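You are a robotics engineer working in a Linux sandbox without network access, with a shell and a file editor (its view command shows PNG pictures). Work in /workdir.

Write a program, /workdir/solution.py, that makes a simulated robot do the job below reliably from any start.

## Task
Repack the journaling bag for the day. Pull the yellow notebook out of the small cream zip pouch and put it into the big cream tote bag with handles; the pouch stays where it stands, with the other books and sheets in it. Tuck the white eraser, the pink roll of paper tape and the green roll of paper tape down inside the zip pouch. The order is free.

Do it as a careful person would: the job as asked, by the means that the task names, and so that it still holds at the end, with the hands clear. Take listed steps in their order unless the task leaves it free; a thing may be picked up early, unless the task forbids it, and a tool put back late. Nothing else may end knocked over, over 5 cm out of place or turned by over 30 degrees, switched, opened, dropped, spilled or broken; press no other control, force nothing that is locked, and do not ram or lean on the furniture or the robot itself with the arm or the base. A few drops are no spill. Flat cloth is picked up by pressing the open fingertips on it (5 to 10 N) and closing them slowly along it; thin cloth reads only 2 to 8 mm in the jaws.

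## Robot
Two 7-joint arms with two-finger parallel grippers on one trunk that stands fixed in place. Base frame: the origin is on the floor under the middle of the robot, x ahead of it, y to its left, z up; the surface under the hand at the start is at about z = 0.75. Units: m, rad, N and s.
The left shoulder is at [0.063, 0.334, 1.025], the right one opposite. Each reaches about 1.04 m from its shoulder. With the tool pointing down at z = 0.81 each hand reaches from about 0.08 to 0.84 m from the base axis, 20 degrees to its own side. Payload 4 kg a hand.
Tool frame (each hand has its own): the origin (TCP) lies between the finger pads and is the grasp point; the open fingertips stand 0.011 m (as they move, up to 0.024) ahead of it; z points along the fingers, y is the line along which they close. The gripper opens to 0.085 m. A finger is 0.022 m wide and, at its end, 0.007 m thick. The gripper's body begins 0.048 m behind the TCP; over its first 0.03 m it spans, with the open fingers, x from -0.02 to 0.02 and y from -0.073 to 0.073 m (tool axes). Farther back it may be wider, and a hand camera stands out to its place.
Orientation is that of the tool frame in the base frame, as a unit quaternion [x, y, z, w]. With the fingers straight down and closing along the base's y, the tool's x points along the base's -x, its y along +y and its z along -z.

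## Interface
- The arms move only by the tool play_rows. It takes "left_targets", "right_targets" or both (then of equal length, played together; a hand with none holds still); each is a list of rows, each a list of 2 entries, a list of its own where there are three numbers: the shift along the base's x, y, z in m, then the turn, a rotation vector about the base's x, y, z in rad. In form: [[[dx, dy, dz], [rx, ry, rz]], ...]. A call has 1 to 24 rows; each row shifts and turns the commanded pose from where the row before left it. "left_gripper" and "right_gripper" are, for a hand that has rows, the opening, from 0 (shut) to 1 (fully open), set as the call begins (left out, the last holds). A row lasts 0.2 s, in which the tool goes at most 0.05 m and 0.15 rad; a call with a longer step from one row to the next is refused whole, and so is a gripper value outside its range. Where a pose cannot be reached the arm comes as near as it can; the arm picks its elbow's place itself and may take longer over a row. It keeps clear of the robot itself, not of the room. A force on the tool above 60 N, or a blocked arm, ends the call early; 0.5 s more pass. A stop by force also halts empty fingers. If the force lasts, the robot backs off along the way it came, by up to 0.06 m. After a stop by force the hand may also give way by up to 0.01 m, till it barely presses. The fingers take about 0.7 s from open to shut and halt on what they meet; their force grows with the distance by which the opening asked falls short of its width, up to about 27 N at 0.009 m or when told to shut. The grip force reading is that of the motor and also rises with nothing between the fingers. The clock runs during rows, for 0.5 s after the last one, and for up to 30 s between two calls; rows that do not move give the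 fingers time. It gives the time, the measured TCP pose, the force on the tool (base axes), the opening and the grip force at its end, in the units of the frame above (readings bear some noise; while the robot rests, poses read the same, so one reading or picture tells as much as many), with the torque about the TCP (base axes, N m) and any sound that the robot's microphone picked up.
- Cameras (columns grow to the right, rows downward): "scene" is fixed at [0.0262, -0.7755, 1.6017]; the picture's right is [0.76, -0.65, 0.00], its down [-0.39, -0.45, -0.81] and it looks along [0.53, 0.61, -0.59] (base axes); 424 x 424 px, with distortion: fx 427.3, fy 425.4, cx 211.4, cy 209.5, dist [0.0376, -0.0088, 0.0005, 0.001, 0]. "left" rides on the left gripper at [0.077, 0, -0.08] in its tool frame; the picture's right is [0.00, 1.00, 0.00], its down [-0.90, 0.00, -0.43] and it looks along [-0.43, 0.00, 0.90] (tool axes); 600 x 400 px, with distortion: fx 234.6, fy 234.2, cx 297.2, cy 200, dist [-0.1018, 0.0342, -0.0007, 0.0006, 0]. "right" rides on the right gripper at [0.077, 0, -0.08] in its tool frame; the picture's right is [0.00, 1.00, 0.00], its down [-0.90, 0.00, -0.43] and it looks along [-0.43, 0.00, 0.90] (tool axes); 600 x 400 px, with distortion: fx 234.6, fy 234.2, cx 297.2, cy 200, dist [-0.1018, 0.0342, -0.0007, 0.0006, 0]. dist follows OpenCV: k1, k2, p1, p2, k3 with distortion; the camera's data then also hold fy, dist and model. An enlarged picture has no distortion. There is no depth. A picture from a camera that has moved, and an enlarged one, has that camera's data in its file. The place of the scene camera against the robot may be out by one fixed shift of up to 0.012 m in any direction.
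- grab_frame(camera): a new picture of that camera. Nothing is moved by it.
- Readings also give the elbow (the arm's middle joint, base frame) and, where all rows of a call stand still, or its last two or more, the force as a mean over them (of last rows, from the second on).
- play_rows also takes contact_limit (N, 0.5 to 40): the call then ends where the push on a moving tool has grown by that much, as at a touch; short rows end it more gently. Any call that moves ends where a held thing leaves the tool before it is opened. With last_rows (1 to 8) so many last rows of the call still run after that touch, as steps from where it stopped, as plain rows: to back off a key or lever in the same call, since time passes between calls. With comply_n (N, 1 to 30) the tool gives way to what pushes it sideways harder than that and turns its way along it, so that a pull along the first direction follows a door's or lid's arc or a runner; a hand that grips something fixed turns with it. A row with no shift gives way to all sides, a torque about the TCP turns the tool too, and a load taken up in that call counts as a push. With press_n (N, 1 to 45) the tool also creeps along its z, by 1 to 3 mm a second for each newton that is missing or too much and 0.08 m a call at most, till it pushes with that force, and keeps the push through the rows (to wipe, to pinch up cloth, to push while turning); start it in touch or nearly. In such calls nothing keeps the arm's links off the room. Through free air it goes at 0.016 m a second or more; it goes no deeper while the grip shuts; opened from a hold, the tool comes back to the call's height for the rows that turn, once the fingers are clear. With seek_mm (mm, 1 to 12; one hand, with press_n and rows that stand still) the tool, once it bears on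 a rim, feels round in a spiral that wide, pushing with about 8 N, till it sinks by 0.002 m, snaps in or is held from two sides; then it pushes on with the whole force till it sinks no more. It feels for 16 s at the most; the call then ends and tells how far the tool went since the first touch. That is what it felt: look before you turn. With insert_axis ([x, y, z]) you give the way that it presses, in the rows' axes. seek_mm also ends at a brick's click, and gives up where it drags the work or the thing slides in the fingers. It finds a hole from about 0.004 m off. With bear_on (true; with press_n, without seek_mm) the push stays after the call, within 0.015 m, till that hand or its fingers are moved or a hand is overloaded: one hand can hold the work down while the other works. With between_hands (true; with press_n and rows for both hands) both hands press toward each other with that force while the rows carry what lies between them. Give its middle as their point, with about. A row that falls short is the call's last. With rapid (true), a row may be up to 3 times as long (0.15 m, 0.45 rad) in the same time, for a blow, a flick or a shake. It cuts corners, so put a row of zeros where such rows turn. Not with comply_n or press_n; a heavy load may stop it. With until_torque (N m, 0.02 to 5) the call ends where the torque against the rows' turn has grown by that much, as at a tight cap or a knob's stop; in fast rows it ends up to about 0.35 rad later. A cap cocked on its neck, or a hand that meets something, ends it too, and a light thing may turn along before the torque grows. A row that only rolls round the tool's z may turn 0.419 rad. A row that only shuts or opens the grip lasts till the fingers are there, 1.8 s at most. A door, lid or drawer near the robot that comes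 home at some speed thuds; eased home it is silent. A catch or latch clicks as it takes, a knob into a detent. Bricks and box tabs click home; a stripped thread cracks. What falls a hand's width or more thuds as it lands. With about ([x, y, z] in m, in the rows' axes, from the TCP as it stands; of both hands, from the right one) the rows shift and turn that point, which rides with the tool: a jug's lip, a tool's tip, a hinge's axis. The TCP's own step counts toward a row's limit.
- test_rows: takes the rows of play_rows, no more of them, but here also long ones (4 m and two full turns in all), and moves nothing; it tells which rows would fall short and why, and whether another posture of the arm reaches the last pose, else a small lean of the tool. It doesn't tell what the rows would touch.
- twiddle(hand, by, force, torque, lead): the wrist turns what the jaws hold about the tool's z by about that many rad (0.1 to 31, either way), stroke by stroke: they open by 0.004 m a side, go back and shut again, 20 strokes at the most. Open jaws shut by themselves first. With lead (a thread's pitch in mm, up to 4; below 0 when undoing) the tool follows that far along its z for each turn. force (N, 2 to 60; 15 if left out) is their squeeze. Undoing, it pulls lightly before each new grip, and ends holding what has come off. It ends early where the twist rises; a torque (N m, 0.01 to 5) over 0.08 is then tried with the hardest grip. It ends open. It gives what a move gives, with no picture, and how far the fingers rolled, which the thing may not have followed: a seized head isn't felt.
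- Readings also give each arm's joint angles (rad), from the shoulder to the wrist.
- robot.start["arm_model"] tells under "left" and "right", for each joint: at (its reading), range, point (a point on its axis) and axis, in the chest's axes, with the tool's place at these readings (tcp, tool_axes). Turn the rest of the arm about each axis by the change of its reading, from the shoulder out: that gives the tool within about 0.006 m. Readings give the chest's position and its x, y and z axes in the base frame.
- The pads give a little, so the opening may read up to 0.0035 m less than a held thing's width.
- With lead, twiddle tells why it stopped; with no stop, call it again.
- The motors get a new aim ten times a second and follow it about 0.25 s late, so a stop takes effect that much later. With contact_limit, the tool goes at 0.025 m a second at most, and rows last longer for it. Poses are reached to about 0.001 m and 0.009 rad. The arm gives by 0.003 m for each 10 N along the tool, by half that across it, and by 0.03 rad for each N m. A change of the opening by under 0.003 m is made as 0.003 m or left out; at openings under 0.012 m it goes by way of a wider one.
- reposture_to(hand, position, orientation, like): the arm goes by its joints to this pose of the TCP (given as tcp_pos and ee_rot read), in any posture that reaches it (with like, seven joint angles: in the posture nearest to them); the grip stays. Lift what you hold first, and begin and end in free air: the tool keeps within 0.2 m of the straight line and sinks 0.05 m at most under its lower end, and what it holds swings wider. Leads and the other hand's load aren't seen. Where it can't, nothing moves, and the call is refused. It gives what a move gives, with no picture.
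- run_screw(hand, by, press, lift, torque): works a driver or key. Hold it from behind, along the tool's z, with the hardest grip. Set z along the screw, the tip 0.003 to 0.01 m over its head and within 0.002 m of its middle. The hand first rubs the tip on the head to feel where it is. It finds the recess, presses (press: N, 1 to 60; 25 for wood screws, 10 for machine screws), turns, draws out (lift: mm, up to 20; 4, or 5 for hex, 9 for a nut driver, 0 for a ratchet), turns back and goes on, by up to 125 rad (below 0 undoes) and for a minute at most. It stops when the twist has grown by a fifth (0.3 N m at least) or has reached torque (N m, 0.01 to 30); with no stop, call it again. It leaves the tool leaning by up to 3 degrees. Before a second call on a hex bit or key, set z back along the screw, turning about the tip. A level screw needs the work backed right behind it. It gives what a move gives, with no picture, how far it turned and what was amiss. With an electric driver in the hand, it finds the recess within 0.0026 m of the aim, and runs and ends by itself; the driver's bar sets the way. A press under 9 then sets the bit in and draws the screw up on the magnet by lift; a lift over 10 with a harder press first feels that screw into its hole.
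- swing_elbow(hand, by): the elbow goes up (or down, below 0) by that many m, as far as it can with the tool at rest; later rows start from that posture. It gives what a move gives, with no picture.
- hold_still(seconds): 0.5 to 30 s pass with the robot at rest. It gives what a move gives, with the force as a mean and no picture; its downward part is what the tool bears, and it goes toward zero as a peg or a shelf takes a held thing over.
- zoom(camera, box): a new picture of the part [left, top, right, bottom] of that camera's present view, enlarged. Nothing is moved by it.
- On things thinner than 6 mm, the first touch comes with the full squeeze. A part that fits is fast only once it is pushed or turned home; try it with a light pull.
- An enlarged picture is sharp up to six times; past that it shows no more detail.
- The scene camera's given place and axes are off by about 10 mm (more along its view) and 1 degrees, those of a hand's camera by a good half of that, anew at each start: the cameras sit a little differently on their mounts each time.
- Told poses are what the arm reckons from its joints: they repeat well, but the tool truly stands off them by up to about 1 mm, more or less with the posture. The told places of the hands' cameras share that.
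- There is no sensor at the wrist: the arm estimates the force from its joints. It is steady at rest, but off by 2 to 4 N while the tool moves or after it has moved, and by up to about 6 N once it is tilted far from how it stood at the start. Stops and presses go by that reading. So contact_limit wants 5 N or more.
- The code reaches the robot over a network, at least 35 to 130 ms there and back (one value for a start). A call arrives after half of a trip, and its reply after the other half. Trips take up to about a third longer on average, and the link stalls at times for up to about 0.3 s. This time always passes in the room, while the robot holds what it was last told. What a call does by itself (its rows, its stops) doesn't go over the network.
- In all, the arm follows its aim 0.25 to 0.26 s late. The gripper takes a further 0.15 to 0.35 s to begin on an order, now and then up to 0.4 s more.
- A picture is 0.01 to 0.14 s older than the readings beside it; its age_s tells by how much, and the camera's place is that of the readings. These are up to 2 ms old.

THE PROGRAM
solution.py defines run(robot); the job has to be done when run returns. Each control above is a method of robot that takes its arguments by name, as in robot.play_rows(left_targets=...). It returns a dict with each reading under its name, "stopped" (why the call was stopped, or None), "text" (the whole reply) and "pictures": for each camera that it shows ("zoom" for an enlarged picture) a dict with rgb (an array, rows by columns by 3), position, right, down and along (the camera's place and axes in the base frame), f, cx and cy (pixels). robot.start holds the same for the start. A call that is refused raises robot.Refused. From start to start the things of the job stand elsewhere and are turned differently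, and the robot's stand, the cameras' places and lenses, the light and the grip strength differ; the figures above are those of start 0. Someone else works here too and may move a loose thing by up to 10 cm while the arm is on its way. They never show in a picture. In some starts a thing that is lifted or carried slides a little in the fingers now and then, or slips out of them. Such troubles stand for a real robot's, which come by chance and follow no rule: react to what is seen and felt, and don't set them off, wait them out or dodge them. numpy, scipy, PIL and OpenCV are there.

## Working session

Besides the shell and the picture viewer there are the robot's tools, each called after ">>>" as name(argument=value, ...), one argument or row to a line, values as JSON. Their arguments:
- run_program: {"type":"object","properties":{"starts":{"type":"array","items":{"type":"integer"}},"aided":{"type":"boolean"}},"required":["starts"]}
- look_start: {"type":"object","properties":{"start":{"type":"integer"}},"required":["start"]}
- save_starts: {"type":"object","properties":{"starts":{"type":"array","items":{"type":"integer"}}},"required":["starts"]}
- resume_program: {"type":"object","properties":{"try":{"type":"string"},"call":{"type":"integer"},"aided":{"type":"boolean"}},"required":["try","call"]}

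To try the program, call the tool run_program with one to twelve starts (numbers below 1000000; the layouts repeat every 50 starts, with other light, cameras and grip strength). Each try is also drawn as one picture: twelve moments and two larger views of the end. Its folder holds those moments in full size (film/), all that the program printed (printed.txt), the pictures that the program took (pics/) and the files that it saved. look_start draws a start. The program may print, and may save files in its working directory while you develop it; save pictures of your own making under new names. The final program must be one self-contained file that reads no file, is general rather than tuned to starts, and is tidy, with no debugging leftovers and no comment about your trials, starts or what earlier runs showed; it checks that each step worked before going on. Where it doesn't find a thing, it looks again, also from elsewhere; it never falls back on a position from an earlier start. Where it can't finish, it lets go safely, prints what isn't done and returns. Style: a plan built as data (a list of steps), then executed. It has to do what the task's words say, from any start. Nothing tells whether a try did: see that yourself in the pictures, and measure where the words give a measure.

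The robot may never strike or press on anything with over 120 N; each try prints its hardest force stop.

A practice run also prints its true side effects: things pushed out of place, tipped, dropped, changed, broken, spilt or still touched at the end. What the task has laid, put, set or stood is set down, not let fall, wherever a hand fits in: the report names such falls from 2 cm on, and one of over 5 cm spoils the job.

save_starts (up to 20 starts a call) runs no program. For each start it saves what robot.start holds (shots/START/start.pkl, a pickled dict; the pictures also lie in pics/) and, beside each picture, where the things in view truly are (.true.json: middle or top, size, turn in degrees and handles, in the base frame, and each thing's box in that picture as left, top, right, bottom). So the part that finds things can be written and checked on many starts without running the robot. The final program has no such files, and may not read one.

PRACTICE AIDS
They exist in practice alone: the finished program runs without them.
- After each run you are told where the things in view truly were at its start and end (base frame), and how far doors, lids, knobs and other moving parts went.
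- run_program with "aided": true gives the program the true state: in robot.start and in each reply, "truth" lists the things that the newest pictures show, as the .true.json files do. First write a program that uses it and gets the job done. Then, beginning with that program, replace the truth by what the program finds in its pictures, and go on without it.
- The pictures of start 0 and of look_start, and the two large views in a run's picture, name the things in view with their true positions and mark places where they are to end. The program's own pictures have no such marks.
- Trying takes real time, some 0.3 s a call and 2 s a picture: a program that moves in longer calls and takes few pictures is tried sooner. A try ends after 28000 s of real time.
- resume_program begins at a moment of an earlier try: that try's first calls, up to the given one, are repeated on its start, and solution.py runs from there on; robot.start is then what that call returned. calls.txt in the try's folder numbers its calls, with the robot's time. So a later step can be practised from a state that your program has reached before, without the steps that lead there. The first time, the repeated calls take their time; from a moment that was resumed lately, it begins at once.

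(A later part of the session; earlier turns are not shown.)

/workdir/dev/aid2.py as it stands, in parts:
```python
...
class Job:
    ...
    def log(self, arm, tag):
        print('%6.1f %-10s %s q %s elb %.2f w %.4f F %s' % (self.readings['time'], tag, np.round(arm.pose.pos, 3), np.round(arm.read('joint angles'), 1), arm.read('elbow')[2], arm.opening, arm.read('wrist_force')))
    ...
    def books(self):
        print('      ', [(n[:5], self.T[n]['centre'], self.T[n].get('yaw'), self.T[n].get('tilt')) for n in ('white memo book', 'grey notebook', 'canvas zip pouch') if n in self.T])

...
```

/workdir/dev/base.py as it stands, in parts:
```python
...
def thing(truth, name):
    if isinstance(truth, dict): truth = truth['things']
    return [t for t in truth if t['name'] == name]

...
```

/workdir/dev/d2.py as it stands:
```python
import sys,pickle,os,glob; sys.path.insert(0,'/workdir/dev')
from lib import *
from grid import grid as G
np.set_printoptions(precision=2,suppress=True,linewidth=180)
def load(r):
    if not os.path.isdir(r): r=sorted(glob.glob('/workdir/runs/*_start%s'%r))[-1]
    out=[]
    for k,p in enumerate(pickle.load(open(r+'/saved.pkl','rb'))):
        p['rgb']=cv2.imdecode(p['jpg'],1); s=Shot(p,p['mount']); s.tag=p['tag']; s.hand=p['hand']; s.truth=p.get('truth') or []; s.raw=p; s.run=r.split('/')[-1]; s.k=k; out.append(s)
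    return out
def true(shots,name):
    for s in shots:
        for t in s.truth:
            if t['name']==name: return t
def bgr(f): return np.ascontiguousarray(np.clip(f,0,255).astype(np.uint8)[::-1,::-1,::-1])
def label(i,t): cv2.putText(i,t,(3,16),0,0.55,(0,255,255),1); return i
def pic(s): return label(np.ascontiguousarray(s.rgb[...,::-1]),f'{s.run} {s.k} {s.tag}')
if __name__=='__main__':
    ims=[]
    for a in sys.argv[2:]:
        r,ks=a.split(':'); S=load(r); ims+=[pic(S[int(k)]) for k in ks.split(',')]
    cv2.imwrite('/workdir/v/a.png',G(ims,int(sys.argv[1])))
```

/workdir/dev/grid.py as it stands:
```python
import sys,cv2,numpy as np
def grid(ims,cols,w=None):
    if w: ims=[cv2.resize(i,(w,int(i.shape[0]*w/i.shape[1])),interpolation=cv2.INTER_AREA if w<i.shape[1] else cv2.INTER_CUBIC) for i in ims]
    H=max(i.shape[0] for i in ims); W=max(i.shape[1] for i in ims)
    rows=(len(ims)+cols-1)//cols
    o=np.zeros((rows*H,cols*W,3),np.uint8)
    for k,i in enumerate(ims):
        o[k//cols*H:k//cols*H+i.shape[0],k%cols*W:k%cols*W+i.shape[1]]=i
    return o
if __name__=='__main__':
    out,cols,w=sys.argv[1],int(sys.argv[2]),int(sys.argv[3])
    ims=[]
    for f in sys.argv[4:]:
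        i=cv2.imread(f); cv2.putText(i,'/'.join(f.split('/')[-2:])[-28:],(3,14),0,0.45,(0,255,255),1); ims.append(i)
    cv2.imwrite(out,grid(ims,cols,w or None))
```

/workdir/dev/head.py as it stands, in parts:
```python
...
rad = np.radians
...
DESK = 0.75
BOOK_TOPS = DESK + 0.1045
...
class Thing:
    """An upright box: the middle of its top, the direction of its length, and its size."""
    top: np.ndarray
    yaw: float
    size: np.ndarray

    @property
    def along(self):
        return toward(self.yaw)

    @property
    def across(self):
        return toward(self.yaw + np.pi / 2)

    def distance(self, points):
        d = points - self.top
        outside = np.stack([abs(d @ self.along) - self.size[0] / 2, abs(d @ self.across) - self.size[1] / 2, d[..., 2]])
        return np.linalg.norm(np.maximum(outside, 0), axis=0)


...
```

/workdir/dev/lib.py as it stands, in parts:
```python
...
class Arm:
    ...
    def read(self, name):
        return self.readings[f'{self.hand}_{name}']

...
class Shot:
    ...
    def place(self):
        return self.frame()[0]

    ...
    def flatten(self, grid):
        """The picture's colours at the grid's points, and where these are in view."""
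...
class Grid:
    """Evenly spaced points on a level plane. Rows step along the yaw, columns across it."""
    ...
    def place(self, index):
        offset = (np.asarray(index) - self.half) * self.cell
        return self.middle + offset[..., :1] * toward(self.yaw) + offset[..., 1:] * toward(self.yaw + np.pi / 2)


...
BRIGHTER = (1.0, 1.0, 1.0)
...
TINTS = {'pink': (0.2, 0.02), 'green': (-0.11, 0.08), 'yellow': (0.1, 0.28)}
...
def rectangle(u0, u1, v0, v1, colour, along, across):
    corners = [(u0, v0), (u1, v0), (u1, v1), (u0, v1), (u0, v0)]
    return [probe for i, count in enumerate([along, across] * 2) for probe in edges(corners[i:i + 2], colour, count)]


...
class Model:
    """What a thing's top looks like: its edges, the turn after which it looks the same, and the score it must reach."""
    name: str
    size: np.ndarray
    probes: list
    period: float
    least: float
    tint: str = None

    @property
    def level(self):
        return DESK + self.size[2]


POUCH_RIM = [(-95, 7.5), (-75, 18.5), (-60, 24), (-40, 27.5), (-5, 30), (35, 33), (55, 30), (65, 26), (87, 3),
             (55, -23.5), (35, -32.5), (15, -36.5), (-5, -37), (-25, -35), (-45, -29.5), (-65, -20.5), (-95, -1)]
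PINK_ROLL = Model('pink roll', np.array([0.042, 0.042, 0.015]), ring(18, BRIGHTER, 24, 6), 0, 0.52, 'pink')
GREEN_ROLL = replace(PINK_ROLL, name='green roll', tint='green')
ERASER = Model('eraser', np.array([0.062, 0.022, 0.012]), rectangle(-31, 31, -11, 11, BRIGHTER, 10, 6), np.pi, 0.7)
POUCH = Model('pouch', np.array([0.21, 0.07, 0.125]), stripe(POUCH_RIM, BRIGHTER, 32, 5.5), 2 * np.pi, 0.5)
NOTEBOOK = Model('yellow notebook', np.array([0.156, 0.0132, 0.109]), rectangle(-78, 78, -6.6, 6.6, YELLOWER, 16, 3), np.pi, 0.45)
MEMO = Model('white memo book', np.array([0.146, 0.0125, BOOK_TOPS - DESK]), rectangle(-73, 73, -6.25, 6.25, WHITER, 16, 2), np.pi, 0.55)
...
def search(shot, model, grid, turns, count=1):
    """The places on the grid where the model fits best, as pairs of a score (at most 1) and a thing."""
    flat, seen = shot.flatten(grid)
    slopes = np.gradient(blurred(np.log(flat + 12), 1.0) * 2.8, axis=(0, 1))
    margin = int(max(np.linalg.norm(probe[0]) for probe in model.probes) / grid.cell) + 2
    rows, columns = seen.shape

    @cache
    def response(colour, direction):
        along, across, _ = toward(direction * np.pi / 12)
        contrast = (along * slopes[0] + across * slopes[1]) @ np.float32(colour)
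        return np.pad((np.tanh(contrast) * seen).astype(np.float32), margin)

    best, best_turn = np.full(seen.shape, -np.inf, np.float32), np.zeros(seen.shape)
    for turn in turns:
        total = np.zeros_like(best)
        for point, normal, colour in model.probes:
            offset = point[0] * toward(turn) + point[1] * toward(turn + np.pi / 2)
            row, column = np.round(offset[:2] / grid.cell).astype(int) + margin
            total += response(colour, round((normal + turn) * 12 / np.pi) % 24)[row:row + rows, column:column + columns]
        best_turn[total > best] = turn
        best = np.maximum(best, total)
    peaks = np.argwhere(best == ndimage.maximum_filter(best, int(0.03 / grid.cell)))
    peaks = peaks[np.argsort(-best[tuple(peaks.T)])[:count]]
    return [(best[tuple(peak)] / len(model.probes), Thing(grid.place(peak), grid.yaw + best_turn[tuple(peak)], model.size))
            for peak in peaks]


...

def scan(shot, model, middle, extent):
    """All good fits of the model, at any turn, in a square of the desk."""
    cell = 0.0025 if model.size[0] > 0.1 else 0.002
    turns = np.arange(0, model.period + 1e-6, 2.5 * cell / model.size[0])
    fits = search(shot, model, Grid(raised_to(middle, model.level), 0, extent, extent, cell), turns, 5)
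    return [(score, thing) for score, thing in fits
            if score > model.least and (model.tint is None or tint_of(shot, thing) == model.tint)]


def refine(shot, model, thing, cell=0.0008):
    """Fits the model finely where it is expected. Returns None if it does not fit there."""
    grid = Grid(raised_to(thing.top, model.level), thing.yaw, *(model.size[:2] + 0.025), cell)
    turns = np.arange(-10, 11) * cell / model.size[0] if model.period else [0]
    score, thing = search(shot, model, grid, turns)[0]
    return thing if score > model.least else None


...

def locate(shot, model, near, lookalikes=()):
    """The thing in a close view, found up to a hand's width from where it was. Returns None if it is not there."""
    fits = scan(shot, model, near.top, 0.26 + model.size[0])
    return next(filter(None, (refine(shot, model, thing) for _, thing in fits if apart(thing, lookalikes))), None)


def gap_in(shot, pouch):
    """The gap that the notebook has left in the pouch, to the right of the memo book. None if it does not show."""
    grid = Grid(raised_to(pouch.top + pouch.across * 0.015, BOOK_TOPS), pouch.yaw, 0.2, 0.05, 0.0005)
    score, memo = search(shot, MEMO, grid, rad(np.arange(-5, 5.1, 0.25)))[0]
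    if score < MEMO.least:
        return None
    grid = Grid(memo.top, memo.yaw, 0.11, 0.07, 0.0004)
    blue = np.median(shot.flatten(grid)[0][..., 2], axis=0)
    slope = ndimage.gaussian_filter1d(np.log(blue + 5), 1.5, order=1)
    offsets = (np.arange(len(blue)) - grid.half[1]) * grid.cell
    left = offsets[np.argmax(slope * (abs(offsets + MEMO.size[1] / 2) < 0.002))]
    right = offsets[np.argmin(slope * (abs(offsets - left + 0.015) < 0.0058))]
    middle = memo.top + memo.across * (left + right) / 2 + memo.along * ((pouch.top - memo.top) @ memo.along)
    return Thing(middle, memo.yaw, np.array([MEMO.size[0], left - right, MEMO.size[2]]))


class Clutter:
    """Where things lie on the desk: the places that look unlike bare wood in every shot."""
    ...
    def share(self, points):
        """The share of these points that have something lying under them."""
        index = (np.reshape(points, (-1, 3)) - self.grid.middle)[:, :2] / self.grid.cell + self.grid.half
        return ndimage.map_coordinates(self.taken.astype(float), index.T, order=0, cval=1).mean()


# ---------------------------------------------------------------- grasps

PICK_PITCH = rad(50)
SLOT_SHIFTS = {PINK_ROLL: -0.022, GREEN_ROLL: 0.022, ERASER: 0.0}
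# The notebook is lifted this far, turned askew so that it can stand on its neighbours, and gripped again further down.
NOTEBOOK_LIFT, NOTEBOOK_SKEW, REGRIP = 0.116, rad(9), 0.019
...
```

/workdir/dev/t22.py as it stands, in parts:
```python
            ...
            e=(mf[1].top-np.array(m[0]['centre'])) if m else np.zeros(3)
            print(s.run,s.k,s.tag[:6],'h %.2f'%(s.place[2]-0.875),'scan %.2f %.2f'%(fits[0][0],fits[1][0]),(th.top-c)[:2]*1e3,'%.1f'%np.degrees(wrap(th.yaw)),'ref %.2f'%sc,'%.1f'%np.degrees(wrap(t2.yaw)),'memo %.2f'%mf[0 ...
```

View /workdir/runs/034_start257/film.png

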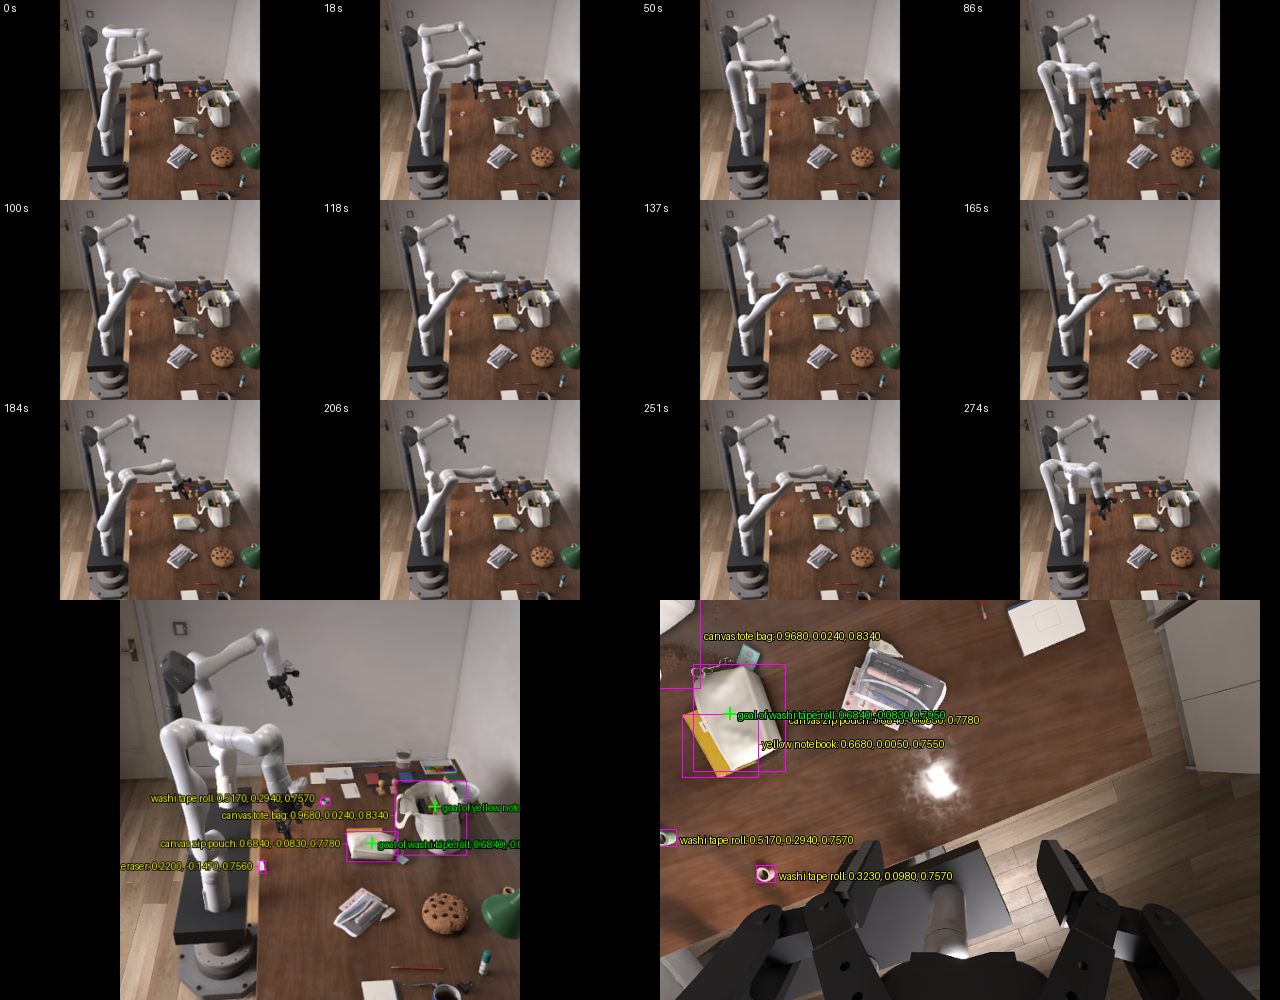

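View /workdir/v/a.png

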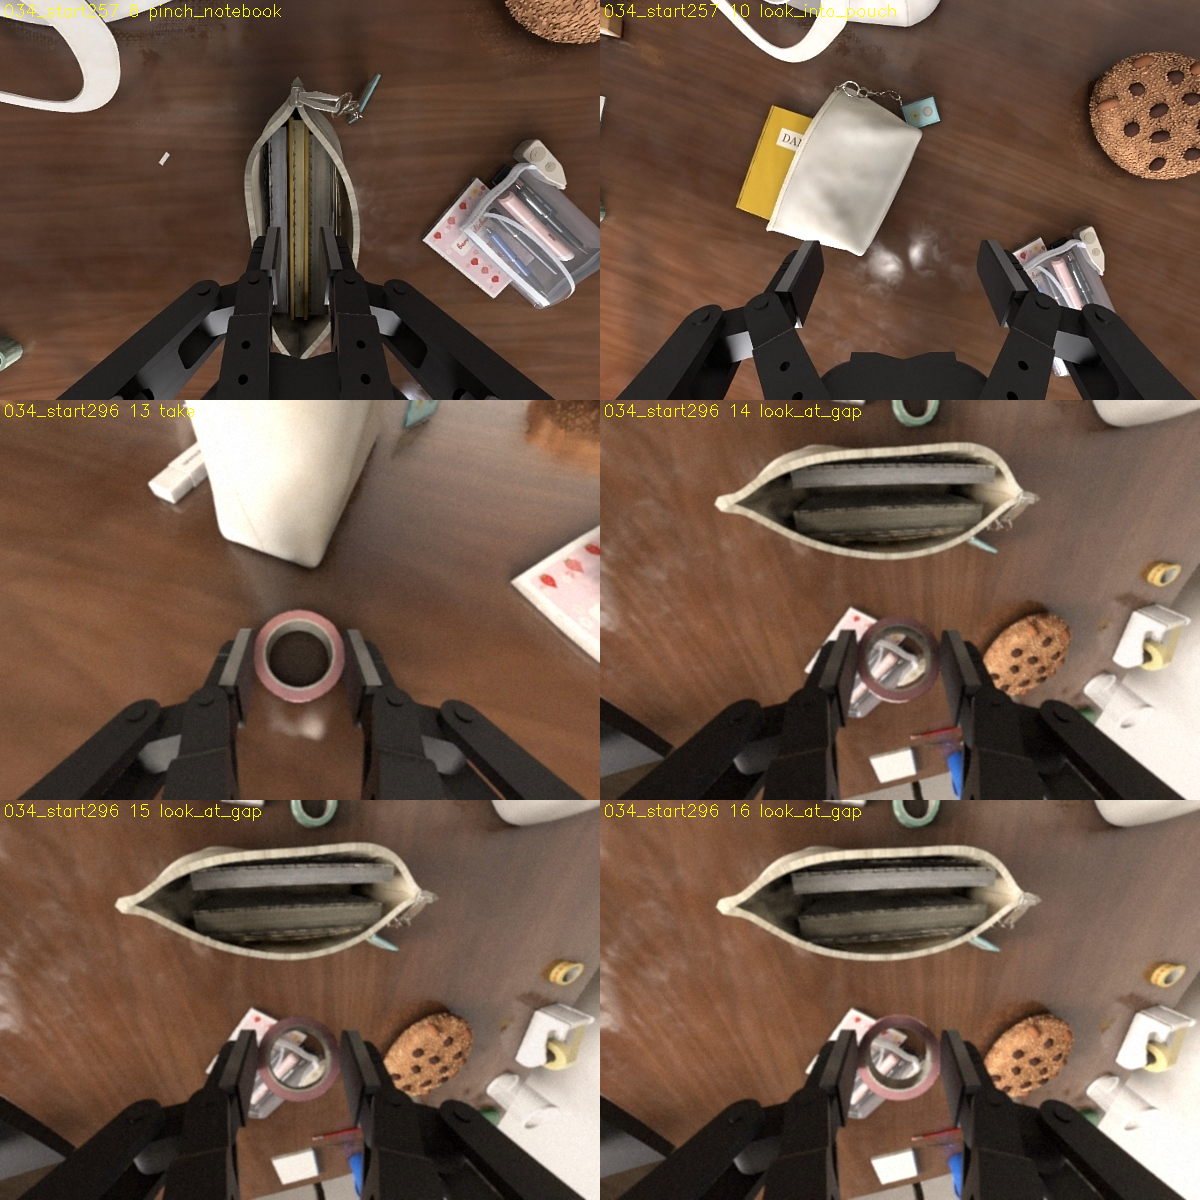

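```bash
cd /workdir/runs; for s in 029_* 034_*; do echo "== $s $(grep -E 'inhand' $s/log.txt | python3 -c "
import sys,re,numpy as np
o=[]
for l in sys.stdin:
    v=np.array(re.search(r'inhand \[(.*?)\]',l).group(1).split(),float)
    if np.linalg.norm(v)>3: o.append('%s:%s:%s'%(l.split()[0],l.split()[3],v))
print(' '.join(o[:5]))")"; grep -E "left the tool" $s/log.txt | grep STOPPED | awk '{printf "   out at %s %s\n",$1,$0}' | cut -c1-60,105-150; done; grep -v -E "unwind|look [0-9]+ survey" 034_start251/log.txt | sed -n '8,32p' | cut -c1-150
```

```text
== 029_start201 
== 029_start202 
== 029_start212 
   out at 532.4  532.4   STOPPED stopped in row 6 (right handed pose  [541.7  60.1 945.1]
   out at 567.2  567.2   STOPPED stopped in row 14 (right handed pose [ 544.5 -147.8 1010.5]
== 029_start246 162.8:stow_notebook:[-1.1 -0.6  5.4]
   out at 354.1  354.1   STOPPED stopped in row 10 (left handed pose  [ 450.5 -181.1  826.8]
   out at 630.5  630.5   STOPPED stopped in row 9 (left handed pose i [ 451.  -179.   873.4]
== 034_start251 
   out at 113.4  113.4   STOPPED stopped in row 4 (left handed pose i [715.9  -1.5 947.3]
   out at 210.8  210.8   STOPPED stopped in row 16 (right handed pose [ 645.3  121.4 1009.4]
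== 034_start252 
   out at 269.4  269.4   STOPPED stopped in row 2 (right handed pose  [220.1 -82.6 774.3]
== 034_start257 
   out at 115.7  115.7   STOPPED stopped in row 4 (right handed pose  [ 667.  -152.8  994.1]
== 034_start260 
== 034_start262 
== 034_start280 162.0:stow_notebook:[-1.5  0.1  3.4]
   out at 110.7  110.7   STOPPED stopped in row 5 (left handed pose i [665.7 -52.9 973.1]
   out at 256.9  256.9   STOPPED stopped in row 23 (right handed pose [ 675.     4.4 1010.6]
== 034_start281 
== 034_start284 
== 034_start285 
== 034_start293 
== 034_start294 
== 034_start296 135.2:stow_notebook:[-2.   0.6  9.3] 173.5:look_at_gap:[-5.6  0.3  4.8] 182.9:look_at_gap:[-6.5 -0.2  6.5] 196.4:look_at_gap:[-5.   0.5  7.1]
   out at 364.2  364.2   STOPPED stopped in row 21 (left handed pose  [ 648.   -12.1 1010.5]
  99.6   grasp left head -8 pitch 20 side 0 width 13 tilt 0 shift 0 cost 2.65
 103.4   look 8 pinch_notebook left w 21.6 
 103.4   book: second look - first [-0.6 -0.4] yaw -8.3 -8.2 first - true [-0.8  2.2]
 107.9   lower 0.1 [0.4, -1.9, 0.4]
 110.4   hold w 13.7 dz 0.3
 110.4 lift_notebook yellow notebook
 113.4   STOPPED stopped in row 4 (left hand): the held thing left the tool; the commanded pose i [715.9  -1.5 947.3]
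 113.4   TROUBLE in lift_notebook Trouble('the left arm was stopped: stopped in row 4 (left hand): the held thing left the tool; the commanded pose is
 113.4 recover
 115.7 park
 123.3 pinch_notebook yellow notebook
 123.3   grasp left head -7 pitch 20 side 0 width 13 tilt 0 shift 0 cost 2.65
 130.6   look 9 look_into_tote left w 84.8 
 130.6   locate tote at [1022.6  178.2] moved [0. 0.] err [4.6 4.2]
 135.4   look 10 look_into_pouch left w 84.8 
 135.4   locate pouch at [721.5  -5.2] moved [0. 0.] err [ 0.5 -0.2]
 135.4   grasp left head -8 pitch 15 side 0 width 13 tilt 0 shift 0 cost 1.87
 139.6   look 11 pinch_notebook left w 22.1 
 139.6   book: second look - first [0.1 0.5] yaw -7.6 -7.8 first - true [-2.3 -0.1]
 144.4   lower 0.3 [-0.9, -2.6, 1.2]
 146.3   hold w 13.2 dz 0.8
 146.3 lift_notebook yellow notebook
 150.2 regrip_notebook yellow notebook
 153.4   lower 0.1 [-0.3, -2.0, -0.2]
 156.5   lower 0.1 [0.6, -1.8, 0.5]
```

```bash
cd /workdir/runs; for s in 029_* 034_*; do echo "$s: $(awk '/ pinch_notebook yellow/{f=1} / stow_notebook yellow/{f=0} f&&/lower|hold w|first - true|grasp /{ if($2=="grasp") g="p"$7; else if($2=="book:") {sub(/.*true/,""); printf "| %s %s ",g,$0} else if($2=="lower") printf "L%s ",$3; else printf "(w%s dz%s) ",$4,$6}' $s/log.txt) $(grep 'stowed at' $s/log.txt | awk '{printf "S%s ",$4}')"; done; cd ../dev; python d2.py 3 034_start262:9 293:9 296:9 296:10 280:13 293:10 2>&1 | tail -1
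```

```text
029_start201: | p20  [1.5 1.2] L-0.0 (w13.7 dz0.3) L0.3 L-0.3 (w13.3 dz-19.1)  S8.8 
029_start202: | p10  [0.2 1.7] L0.4 (w13.7 dz0.8) L0.1 L-0.6 (w13.2 dz-18.7)  S8.4 
029_start212: | p0  [-1.4  1.8] L0.4 (w13.6 dz0.6) L0.7 L-0.9 (w13.6 dz-18.8)  S8.6 
029_start246: | p15  [-1.6  2.8] L-0.0 (w13.7 dz3.5) | p15  [0.2 2.5] L0.3 (w13.7 dz0.8) L0.3 L-0.4 (w13.7 dz-19.2)  S8.5 
034_start251: | p20  [-0.8  2.2] L0.1 (w13.7 dz0.3) | p15  [-2.3 -0.1] L0.3 (w13.2 dz0.8) L0.1 L0.1 (w13.7 dz-18.8)  S8.0 
034_start252: | p10  [2.9 2.1] L1.0 (w13.6 dz1.2) L0.4 L0.0 (w13.6 dz-19.1)  S8.5 
034_start257: | p15  [-0.3  1.5] L0.5 (w13.2 dz1.2) L-5.9 L-0.3  
034_start260: | p20  [-0.2  1.6] L0.5 (w13.3 dz0.8) L0.1 L-0.3 (w13.3 dz-19.4)  S10.1 
034_start262: | p0  [0.3 3.4] L0.8 (w13.7 dz1.0) L0.4 L0.1 (w13.7 dz-19.0)  S8.1 
034_start280: | p15  [0.  1.8] L0.3 (w13.7 dz0.5) | p15  [0.2 1.4] L0.3 (w13.7 dz0.6) L0.2 L-0.1 (w13.3 dz-19.1)  S6.3 
034_start281: | p0  [-0.5  1.6] L0.2 (w13.5 dz0.7) L0.3 L-0.5 (w13.2 dz-19.5)  S7.1 
034_start284: | p15  [1.8 1.3] L0.5 (w13.7 dz0.6) L0.2 L0.0 (w13.7 dz-19.0)  S8.6 
034_start285: | p15  [-0.2  1.6] L0.2 (w13.1 dz0.4) L0.6 L-0.5 (w13.4 dz-19.3)  S8.2 
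034_start293: | p0  [0.  2.2] L0.3 (w13.2 dz0.5) L0.3 L-0.2 (w13.2 dz-18.7)  S7.8 
034_start294: | p15  [0.7 4.2] L0.8 (w13.6 dz1.0) L0.4 L-0.6 (w13.6 dz-18.5)  S7.6 
034_start296: | p15  [0.6 1.4] L0.2 (w13.7 dz0.4) L0.1 L0.0 (w13.7 dz-19.0)  S11.3 
IndexError: list index out of range
```

```bash
cd /workdir/runs; grep -v -E "unwind|look [0-9]+ survey" 034_start296/log.txt | sed -n '88,118p' | cut -c1-170; grep -h -B1 -A3 "locate eraser at" 034_start2[5689][0-9]/log.txt | grep -E "locate eraser|grasp|hold w" | grep -v "pitch 0" | cut -c1-100 | awk 'NR<=400' | grep -A2 locate | grep -v '^--' | tail -48
```

```text
 307.2 tuck green roll
 307.2 look_at_gap
 312.9   look 27 look_at_gap right w 41.3 inhand [-0.8 -0.4  0. ] tilt 56 yaw 65.0
 312.9   gap centre 1.9 width 16.4 yaw 352.8
 312.9 wedge
 317.9   inserted depth 12.3 pitch -0 w 41.3 [1.5, -2.2, 1.4]
 321.1   inserted depth 8.8 pitch -36 w 41.3 [0.7, 0.0, 3.3]
 324.2 press_down green roll
 330.1   lower -1.1 [-0.2, -1.8, 3.0]
 330.1   pressed -1.1
 333.8 confirm_tucked green roll
 339.6   look 28 confirm_tucked right w 85.0 
 339.6   locate green roll None true [0.634, -0.06, 0.862]
 339.6 take eraser
 339.6 approach eraser
 339.6 park
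 346.6   grasp left head 256 pitch 50 side 1 width 62 tilt 35 shift -22 cost 2.68
 353.3   look 29 approach left w 85.0 
 353.3   locate eraser at [642.3  38.6] moved [ 0.1 -0. ] err [-1.7 -0.4]
 353.3   grasp left head 256 pitch 50 side 1 width 62 tilt 35 shift -22 cost 2.68
 356.2   lower 0.5 [1.0, 0.1, 1.2]
 358.2   hold w 61.6 dz 0.7
 359.2   look 30 take left w 61.6 inhand [0. 0. 0.] tilt 0 yaw 165.0
 359.2 tuck eraser
 359.2 look_at_gap
 364.2   STOPPED stopped in row 21 (left hand): the held thing left the tool; the commanded pose  [ 648.   -12.1 1010.5]
 364.2   TEXT heard: thud
 364.2   TROUBLE in look_at_gap Trouble('the left arm was stopped: stopped in row 21 (left hand): the held thing left the tool; the commanded pose is now the measured one
 364.2 recover
 365.7 park
 372.7 take eraser
 846.2   hold w 22.1 dz 0.1
 855.8   locate eraser at [ 419.9 -150.1] moved [0. 0.] err [ 0.9 -0.1]
 860.3   hold w 22.1 dz 0.2
 880.8   locate eraser at [ 419.9 -151.1] moved [ 0.4 -0.7] err [ 0.9 -1.1]
 885.8   hold w 22.1 dz -0.1
 894.7   locate eraser at [ 420.6 -150.5] moved [ 1.4 -1.3] err [ 0.6 -0.5]
 899.4   hold w 22.1 dz 0.7
 908.6   locate eraser at [ 420.5 -150.3] moved [ 1.3 -0.4] err [ 0.5 -0.3]
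 913.4   hold w 22.1 dz 0.0
 236.1   locate eraser at [233.8 -89.8] moved [-3.6  1.3] err [0.8 2.2]
 236.1   grasp right head 301 pitch 50 side -1 width 62 tilt 45 shift 0 cost 0.70
 263.1   locate eraser at [232.7 -99.6] moved [-1.1 -9.8] err [-0.3  2.4]
 263.1   grasp right head 309 pitch 50 side -1 width 62 tilt 45 shift 0 cost 0.59
 265.3   locate eraser at [233.3 -99.1] moved [0.6 0.5] err [0.3 2.9]
 265.3   grasp right head 309 pitch 50 side -1 width 62 tilt 45 shift 0 cost 0.59
 292.7   locate eraser at [ 234.4 -107. ] moved [ 1.1 -8. ] err [0.4 2. ]
 292.7   grasp right head 316 pitch 50 side -1 width 62 tilt 45 shift 0 cost 0.61
 297.6   hold w 61.2 dz -0.1
 295.0   locate eraser at [455.9  36.6] moved [-0.4 -0.7] err [-2.1 -0.4]
 295.0   grasp right head 328 pitch 50 side -1 width 22 tilt 45 shift 0 cost 0.25
 241.8   locate eraser at [ 327.6 -234.5] moved [ 0.7 -1.6] err [ 0.6 -0.5]
 241.8   grasp right head 118 pitch 50 side 1 width 62 tilt 45 shift 0 cost 0.55
 246.7   hold w 61.9 dz -0.2
 323.7   locate eraser at [514.5 -57. ] moved [0.7 1.7] err [-0.5  2. ]
 323.7   grasp right head 313 pitch 50 side -1 width 62 tilt 45 shift 0 cost 1.14
 347.8   locate eraser at [527.9 -57.5] moved [13.4 -0.5] err [-1.1  1.5]
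 347.8   grasp right head 34 pitch 50 side -1 width 22 tilt 40 shift 0 cost 1.75
 356.1   locate eraser at [528.5 -59. ] moved [ 0.6 -1.5] err [-0.5  0. ]
 356.1   grasp right head 35 pitch 50 side -1 width 22 tilt 40 shift 0 cost 1.75
 361.4   hold w 22.0 dz -0.2
 238.9   locate eraser at [285.5 153. ] moved [-0.7  0.4] err [-0.5 -1. ]
 238.9   grasp left head 420 pitch 50 side 1 width 62 tilt 45 shift 0 cost 0.57
 244.2   hold w 61.1 dz 0.2
 251.3   locate eraser at [ 403.7 -151.2] moved [0.7 1. ] err [-0.3 -1.2]
 251.3   grasp right head 304 pitch 50 side -1 width 62 tilt 45 shift 0 cost 0.53
 256.1   hold w 61.9 dz 0.8
 295.4   locate eraser at [539.3 163.4] moved [ 0. -2.] err [-0.7 -0.6]
 295.4   grasp right head 32 pitch 50 side -1 width 22 tilt 45 shift 0 cost 0.48
 300.3   hold w 22.1 dz 0.2
 235.8   locate eraser at [629.1 382.5] moved [ 2.8 -0.1] err [ 0.1 -0.5]
 235.8   grasp left head 263 pitch 50 side -1 width 62 tilt 45 shift 0 cost 0.60
 240.9   hold w 62.0 dz -0.2
 245.7   locate eraser at [ 548.6 -117.6] moved [-1.2  0.1] err [-1.4  0.4]
 245.7   grasp right head 7 pitch 50 side -1 width 22 tilt 40 shift 0 cost 1.62
 250.6   hold w 22.0 dz 0.3
 353.3   locate eraser at [642.3  38.6] moved [ 0.1 -0. ] err [-1.7 -0.4]
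 353.3   grasp left head 256 pitch 50 side 1 width 62 tilt 35 shift -22 cost 2.68
 358.2   hold w 61.6 dz 0.7
```

```bash
cd /workdir/runs; grep -v -E "unwind|look [0-9]+ survey" 034_start296/log.txt | sed -n '119,142p' | cut -c1-170; cd ../dev; python d2.py 3 296:31,32,33,34,35,36,37,38,28
```

```text
 372.7 approach eraser
 372.7   grasp left head 256 pitch 50 side 1 width 62 tilt 35 shift -22 cost 2.28
 379.0   look 31 approach left w 85.0 
 379.0   locate eraser None true [0.723, 0.012, 0.761]
 383.7   look 32 approach left w 85.0 
 383.7   locate eraser None true [0.723, 0.012, 0.761]
 383.7 search_desk eraser
 383.7 park
 423.1   TROUBLE in choose_grasp Trouble('no arm can take it') w 85.0 [ 349.5  479.3 1199.8] [-0.4 -0.1  0.1  1.5 -0.   1.5  0.1]
 423.1 recover
 428.4 park
 432.2 take eraser
 432.2 approach eraser
 432.2   TROUBLE in choose_grasp Trouble('no arm can take it') w 85.0 [ 350.9  479.9 1200.3] [-0.7 -0.1 -0.2  1.5 -0.1  1.5  0.1]
 432.2 recover
 433.8 park
 437.1 take eraser
 437.1 approach eraser
 437.1   TROUBLE in choose_grasp Trouble('no arm can take it') w 85.0 [ 350.8  479.8 1200.2] [-0.7 -0.1 -0.1  1.5 -0.1  1.5  0.1]
 437.1 recover
 438.7 park
 442.0 take eraser
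 442.0 approach eraser
 442.0   TROUBLE in choose_grasp Trouble('no arm can take it') w 85.0 [ 350.2  479.5 1200.2] [-0.7 -0.1 -0.1  1.5 -0.1  1.5  0.1]
```

View /workdir/v/a.png

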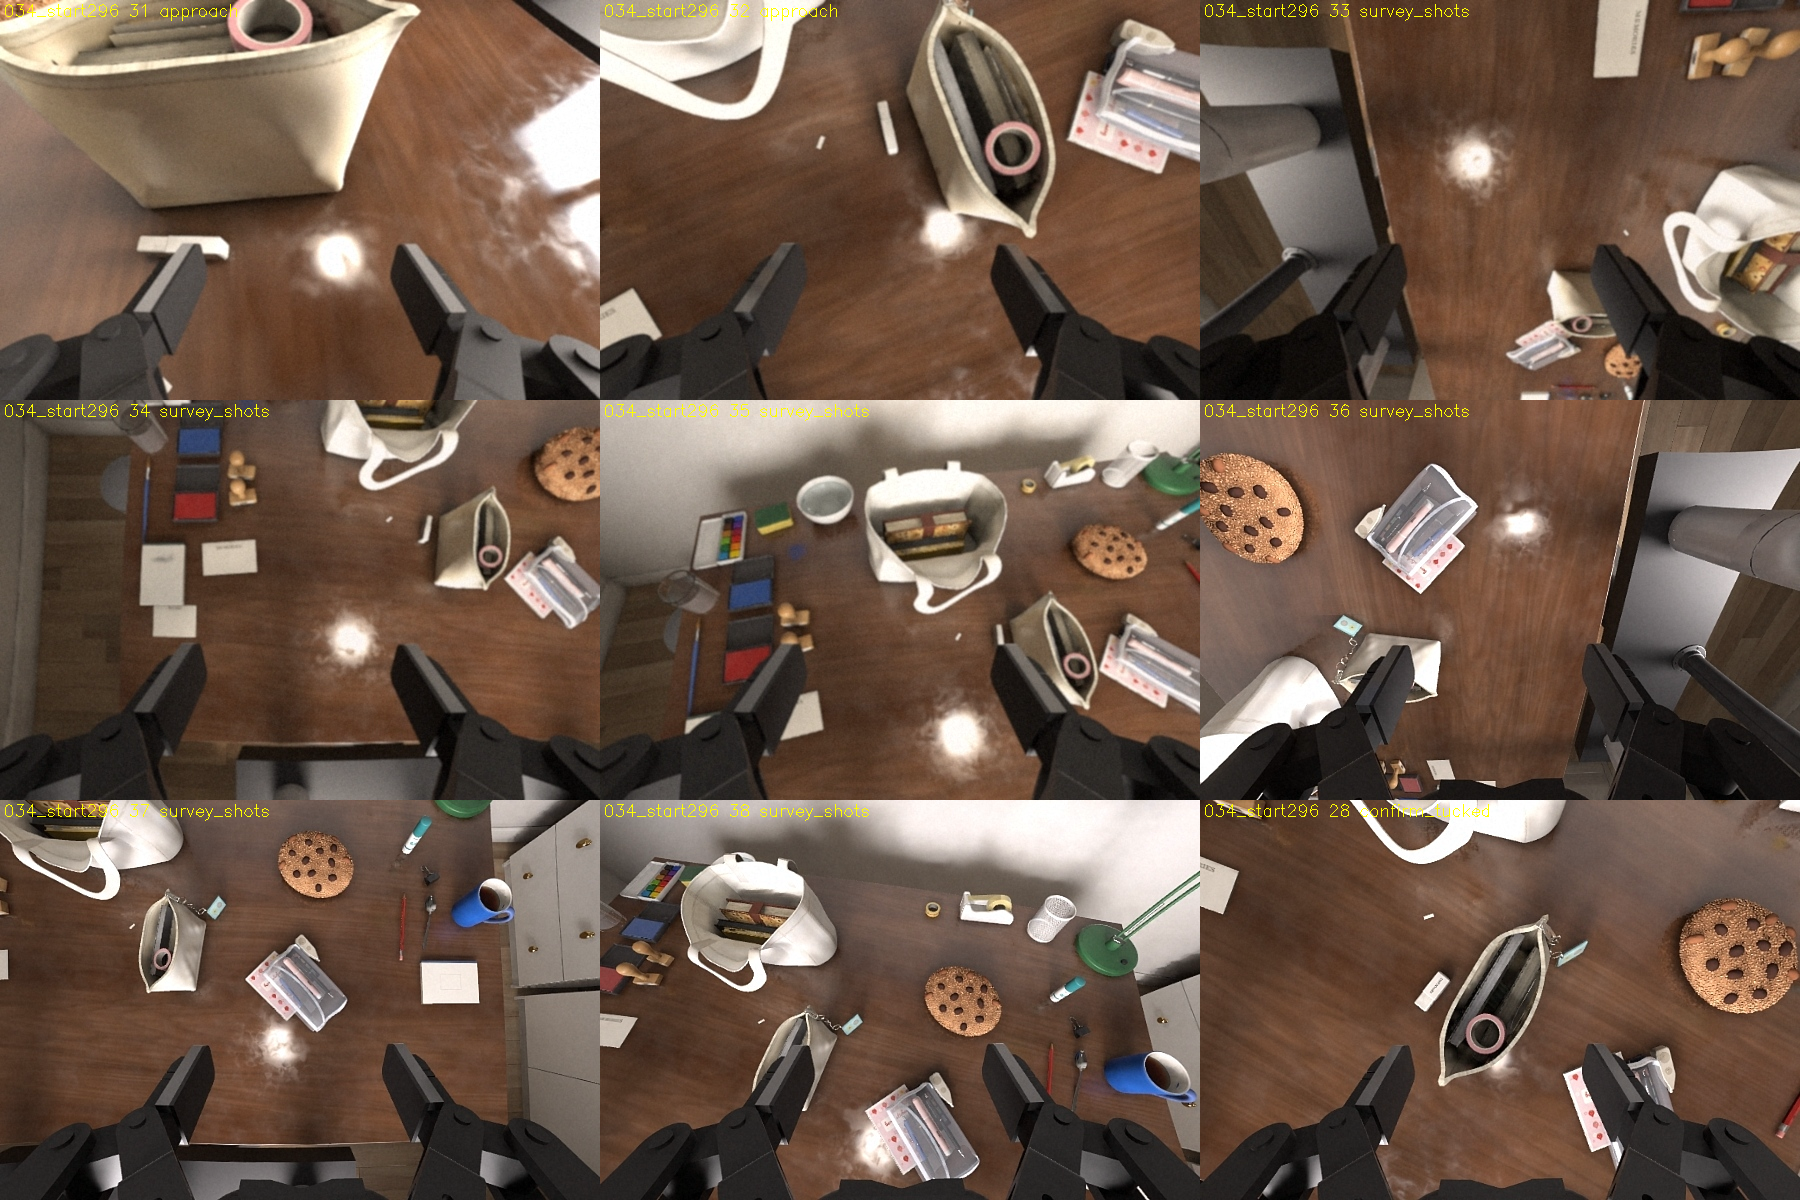

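```bash
cd /workdir/dev; cp job.py job_v3.py; cp find.py find_v3.py; python - <<'E'
def rep(a,b):
    global f
    assert f.count(a)==1,(a,f.count(a)); f=f.replace(a,b)
def span(a,b,new):
    global f
    i=f.index(a); j=f.index(b,i) if b else len(f); f=f[:i]+new+f[j:]
f=open('head.py').read()
rep('''    """An upright box: the middle of its top, the direction of its length, and its size."""
    top: np.ndarray
    yaw: float
    size: np.ndarray
''','''    """An upright box: the middle of its top, the direction of its length, its size, and how well a picture fitted it."""
    top: np.ndarray
    yaw: float
    size: np.ndarray
    score: float = 0.0

    @property
    def floor(self):
        return self.top[2] - self.size[2]

    @property
    def is_raised(self):
        return self.floor > DESK + 0.01

    @property
    def is_on_edge(self):
        return self.size[2] > self.size[1]

    @property
    def is_round(self):
        return self.size[0] == self.size[1]
''')
open('head.py','w').write(f)
f=open('find.py').read()
rep('''    tint: str = None

    @property
    def level(self):
        return DESK + self.size[2]
''','''    tint: str = None
    floor: float = DESK

    @property
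    def level(self):
        return self.floor + self.size[2]

    def ways_to_lie(self):
        """The models of a small thing that lies flat on the desk, stands on edge there, or lies on the books."""
        half_length, _, half_thickness = self.size * 500
        narrow = rectangle(-half_length, half_length, -half_thickness, half_thickness, BRIGHTER, 8, 5)
        return [self, replace(self, size=self.size[[0, 2, 1]], probes=narrow, period=np.pi, least=0.65), replace(self, floor=BOOK_TOPS)]
''')
rep('''as pairs of a score (at most 1) and a thing."""''','''with scores of at most 1."""''')
span("    return [(best[tuple(peak)]","def scan(",'''    return [Thing(grid.place(peak), grid.yaw + best_turn[tuple(peak)], model.size, best[tuple(peak)] / len(model.probes))
            for peak in peaks]


def tint_of(shot, roll):
    grid = Grid(roll.top, 0, 0.044, 0.044, 0.001)
    radii = np.linalg.norm(grid.points - roll.top, axis=-1)
    on_tape = radii < 0.006 if roll.is_on_edge else abs(radii - 0.0185) < 0.0015
    tint = -np.diff(np.log(np.median(shot.flatten(grid)[0][on_tape], axis=0) + 8))
    return min(TINTS, key=lambda name: np.linalg.norm(tint - TINTS[name]))


''')
span("    return [(score, thing) for score, thing in fits","def refine",'''    return [fit for fit in fits if fit.score > model.least and (model.tint is None or tint_of(shot, fit) == model.tint)]


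''')
rep('''    score, thing = search(shot, model, grid, turns)[0]
    return thing if score > model.least else None''','''    fit, = search(shot, model, grid, turns)
    return fit if fit.score > model.least else None''')
span("def locate(","def gap_in",'''def best_of(things):
    return max(filter(None, things), key=lambda thing: thing.score, default=None)


def locate(shot, models, near, plausible=bool):
    """The best fit of any of the models in a close view, up to a hand's width from a place. None if there is none."""
    return best_of(refine(shot, model, fit) for model in models
                   for fit in scan(shot, model, near, 0.26 + model.size[0]) if plausible(fit))


''')
rep('''    score, memo = search(shot, MEMO, grid, rad(np.arange(-5, 5.1, 0.25)))[0]
    if score < MEMO.least:''','''    memo, = search(shot, MEMO, grid, rad(np.arange(-5, 5.1, 0.25)))
    if memo.score < MEMO.least:''')
rep('''cval=1).mean()
''','''cval=1).mean()

    def news(self, earlier):
        """The places where something lies now and nothing did earlier, the largest first."""
        patches, count = ndimage.label(ndimage.binary_opening(self.taken & ~ndimage.binary_dilation(earlier.taken), iterations=2))
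        cells = sorted((np.argwhere(patches == number + 1) for number in range(count)), key=len, reverse=True)
        return [self.grid.place(patch.mean(0)) for patch in cells]
''')
open('find.py','w').write(f)
E
cat head.py arm.py cam.py find.py job.py > lib.py
cat > t24.py <<'E'
from d2 import *
S=load('296')
old=Clutter(S[:6],[]); new=Clutter(S[33:39],[])
print([p.round(3) for p in new.news(old)])
ims=[bgr(np.dstack([old.taken*255,new.taken*255,new.taken*255]))]
for k in (28,29,31,32,34,35):
    s=S[k]
    for m in (ERASER,PINK_ROLL,GREEN_ROLL):
        for j,w in enumerate(m.ways_to_lie()):
            lo=replace(w,least=0.5)
            for f in scan(s,lo,np.array([0.68,0,0]),0.33):
                r=refine(s,replace(w,least=0),f)
                print(k,m.name,j,'%.2f %.2f'%(f.score,r.score),r.top[:2]*1e3,'%.0f'%np.degrees(r.yaw))
S=load('029_start212') if 0 else load('/workdir/runs/029_start212')
old=Clutter(S[:6],[]); new=Clutter(S[23:29],[]); print([s.tag for s in S[23:29]],[p.round(3) for p in new.news(old)])
ims+=[bgr(np.dstack([old.taken*255,new.taken*255,new.taken*255]))]
cv2.imwrite('/workdir/v/a.png',G(ims,2,900))
E
python t24.py
```

```text
[array([ 0.88, -0.65,  0.76]), array([0.26, 0.03, 0.76]), array([ 0.73, -0.64,  0.76]), array([0.91, 0.2 , 0.76])]
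28 eraser 0 1.00 0.98 [644.  38.] 166
28 eraser 0 0.72 0.60 [613.79 -27.48] 170
28 eraser 0 0.68 0.64 [680.42 -35.75] 172
28 eraser 0 0.67 0.61 [591.96 -46.03] 79
28 eraser 0 0.66 0.62 [693.63 -37.2 ] 173
28 eraser 1 0.78 0.51 [546. -48.] 139
28 eraser 1 0.76 0.55 [616.45 -38.51] 39
28 eraser 1 0.75 0.48 [551.77 -24.25] 21
28 eraser 1 0.75 0.55 [ 780.92 -130.34] 149
28 eraser 1 0.74 0.74 [643.52  29.5 ] 165
28 eraser 2 0.64 0.47 [802.73  68.97] 145
28 eraser 2 0.63 0.52 [746.6  -54.53] 137
28 eraser 2 0.61 0.45 [729.61 -80.19] 5
28 eraser 2 0.59 0.49 [716.92 -77.34] 169
28 eraser 2 0.57 0.34 [641.29  11.01] 164
28 pink roll 1 0.78 0.48 [612.26 -46.16] 30
28 pink roll 1 0.74 0.46 [633.09 -45.71] 153
28 pink roll 1 0.73 0.64 [668.4 -12.8] -5
28 pink roll 2 0.97 0.98 [634.8 -59.2] 0
28 green roll 1 0.80 0.64 [ 772. -124.] 143
28 green roll 1 0.74 0.61 [689.67 -36.94] 168
29 eraser 0 0.77 0.72 [642.  38.] 166
29 eraser 0 0.58 0.45 [585.6  -44.69] 57
29 eraser 1 0.72 0.55 [729.49  27.38] 50
29 eraser 1 0.69 0.60 [557.68  70.24] 106
29 eraser 1 0.58 0.46 [588.04 -31.04] 56
29 eraser 1 0.58 0.47 [642.93  44.21] 164
29 eraser 1 0.54 0.41 [538.87 104.11] 127
29 eraser 2 0.57 0.43 [603.05 -17.8 ] 51
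29 eraser 2 0.52 0.43 [692.27 -47.78] 172
29 eraser 2 0.52 0.42 [622.4    8.69] 57
29 eraser 2 0.52 0.43 [660.4   48.01] 172
29 eraser 2 0.51 0.43 [675.86 -45.9 ] 175
29 pink roll 1 0.63 0.38 [625.6  44.4] 9
29 pink roll 1 0.62 0.43 [565.83  72.71] 95
29 pink roll 1 0.56 0.46 [718.65  37.54] 51
29 pink roll 2 0.56 0.52 [634.  -54.8] 0
29 green roll 1 0.75 0.60 [649.26  42.31] 166
31 eraser 0 0.59 0.46 [586. -44.] 57
31 eraser 0 0.56 0.44 [740.96  23.64] 53
31 eraser 0 0.54 0.35 [603.87  44.61] 149
31 eraser 0 0.50 0.38 [726.5    2.41] 168
31 eraser 0 0.50 0.36 [761.79  23.11] 49
31 eraser 1 0.86 0.78 [720.97  10.59] 167
31 eraser 1 0.77 0.64 [730.89  29.79] 51
31 eraser 1 0.69 0.62 [556.91  70.02] 106
31 eraser 1 0.58 0.48 [586.4  -33.31] 59
31 eraser 1 0.55 0.41 [538.98 103.24] 127
31 eraser 2 0.61 0.41 [660.61  54.46] 175
31 eraser 2 0.56 0.43 [602.07 -18.52] 52
31 eraser 2 0.52 0.42 [619.2    4.61] 55
31 eraser 2 0.51 0.39 [675.53 -46.92] 175
31 pink roll 1 0.69 0.47 [702.8  21.6] -11
31 pink roll 1 0.62 0.45 [566.    71.92] 95
31 pink roll 1 0.52 0.36 [553.6 120. ] -11
31 pink roll 2 0.56 0.52 [634.  -54.8] 0
31 green roll 1 0.58 0.36 [627.13  47.92] 43
32 eraser 0 0.66 0.45 [ 652.29 -125.57] 78
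32 eraser 0 0.66 0.54 [ 684.8  -124.06] 176
32 eraser 0 0.63 0.45 [ 552.82 -108.62] 127
32 eraser 0 0.62 0.44 [547.08 -81.53] 35
32 eraser 0 0.61 0.50 [ 759.53 -130.92] 176
32 eraser 1 0.95 0.88 [720.19  10.78] 166
32 eraser 1 0.79 0.57 [ 547.2 -104.4] 137
32 eraser 1 0.76 0.61 [ 603.52 -121.83] 124
32 eraser 1 0.74 0.56 [613.37 -92.53] 19
32 eraser 1 0.67 0.52 [550.32 -77.76] 30
32 eraser 2 0.68 0.51 [594.82 -31.37] 51
32 eraser 2 0.66 0.49 [776.43  89.78] 137
32 eraser 2 0.66 0.47 [694. -36.] 172
32 eraser 2 0.64 0.40 [604.53  -1.1 ] 86
32 eraser 2 0.63 0.44 [708.87 -36.96] 174
32 pink roll 1 0.84 0.60 [ 620.21 -123.89] 140
32 pink roll 1 0.81 0.75 [705.54  15.55] 166
32 pink roll 1 0.80 0.56 [ 653.34 -112.81] 65
32 pink roll 1 0.76 0.55 [632.84 -79.47] 173
32 pink roll 1 0.75 0.70 [723.34  10.92] 167
32 pink roll 2 0.95 0.86 [634. -60.] 0
34 eraser 0 0.75 0.51 [726.92   4.66] 167
34 eraser 0 0.59 0.44 [ 648.16 -140.68] 10
34 eraser 0 0.58 0.41 [594.64 -38.86] 81
34 eraser 0 0.57 0.40 [830.1 125.6] 98
34 eraser 0 0.54 0.43 [ 705.14 -152.74] 173
34 eraser 1 0.88 0.69 [722.97  10.59] 166
34 eraser 1 0.72 0.52 [ 644.25 -128.23] 15
34 eraser 1 0.69 0.55 [ 600. -146.] 135
34 eraser 1 0.66 0.48 [ 736. -114.] -4
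34 eraser 1 0.61 0.45 [588.75 -32.11] 81
34 eraser 2 0.63 0.44 [684.57  70.33] 168
34 eraser 2 0.61 0.40 [675.08 -61.53] 174
34 eraser 2 0.58 0.40 [642. -74.] 56
34 eraser 2 0.57 0.44 [584.06  25.6 ] 85
34 eraser 2 0.56 0.42 [829.51  42.1 ] 124
34 pink roll 1 0.81 0.56 [ 671.16 -131.58] 85
34 pink roll 1 0.81 0.66 [724.84  19.9 ] 168
34 pink roll 1 0.75 0.50 [ 645.36 -145.52] 145
34 pink roll 1 0.74 0.53 [ 635.26 -123.58] 86
34 pink roll 2 0.76 0.60 [634.8 -60. ] 0
34 green roll 1 0.84 0.64 [699.79  27.89] 157
35 eraser 0 0.73 0.51 [ 568. -112.] 45
35 eraser 0 0.71 0.41 [586.5  -95.93] 24
35 eraser 0 0.64 0.46 [ 620.34 -131.33] 11
35 eraser 0 0.63 0.44 [ 676.34 -144.67] 176
35 eraser 0 0.60 0.40 [ 704.77 -112.68] 172
35 eraser 1 0.70 0.54 [ 567.6  -138.26] 132
35 eraser 1 0.67 0.56 [736.78   7.81] 166
35 eraser 1 0.66 0.45 [ 704.4 -104.8] -5
35 eraser 1 0.66 0.49 [824.31 105.49] 110
35 eraser 1 0.64 0.46 [ 673.81 -100.78] 172
35 eraser 2 0.76 0.61 [590. -32.] 23
35 eraser 2 0.76 0.58 [601.45 -27.52] 18
35 eraser 2 0.72 0.53 [598.  10.] 18
35 eraser 2 0.61 0.40 [677.94 -62.8 ] 177
35 eraser 2 0.61 0.44 [668.97  33.41] 17
35 pink roll 1 0.95 0.81 [728.77  17.78] 166
35 pink roll 1 0.82 0.57 [ 650.02 -121.2 ] 91
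35 pink roll 1 0.77 0.56 [ 612.34 -115.62] 80
35 pink roll 1 0.72 0.52 [564.3  -93.26] 62
35 pink roll 1 0.68 0.53 [717.6 -92.8] -9
35 pink roll 2 0.80 0.70 [634.8 -60. ] 0
['survey_shots', 'survey_shots', 'survey_shots', 'survey_shots', 'survey_shots', 'survey_shots'] [array([ 0.77, -0.45,  0.76])]
```

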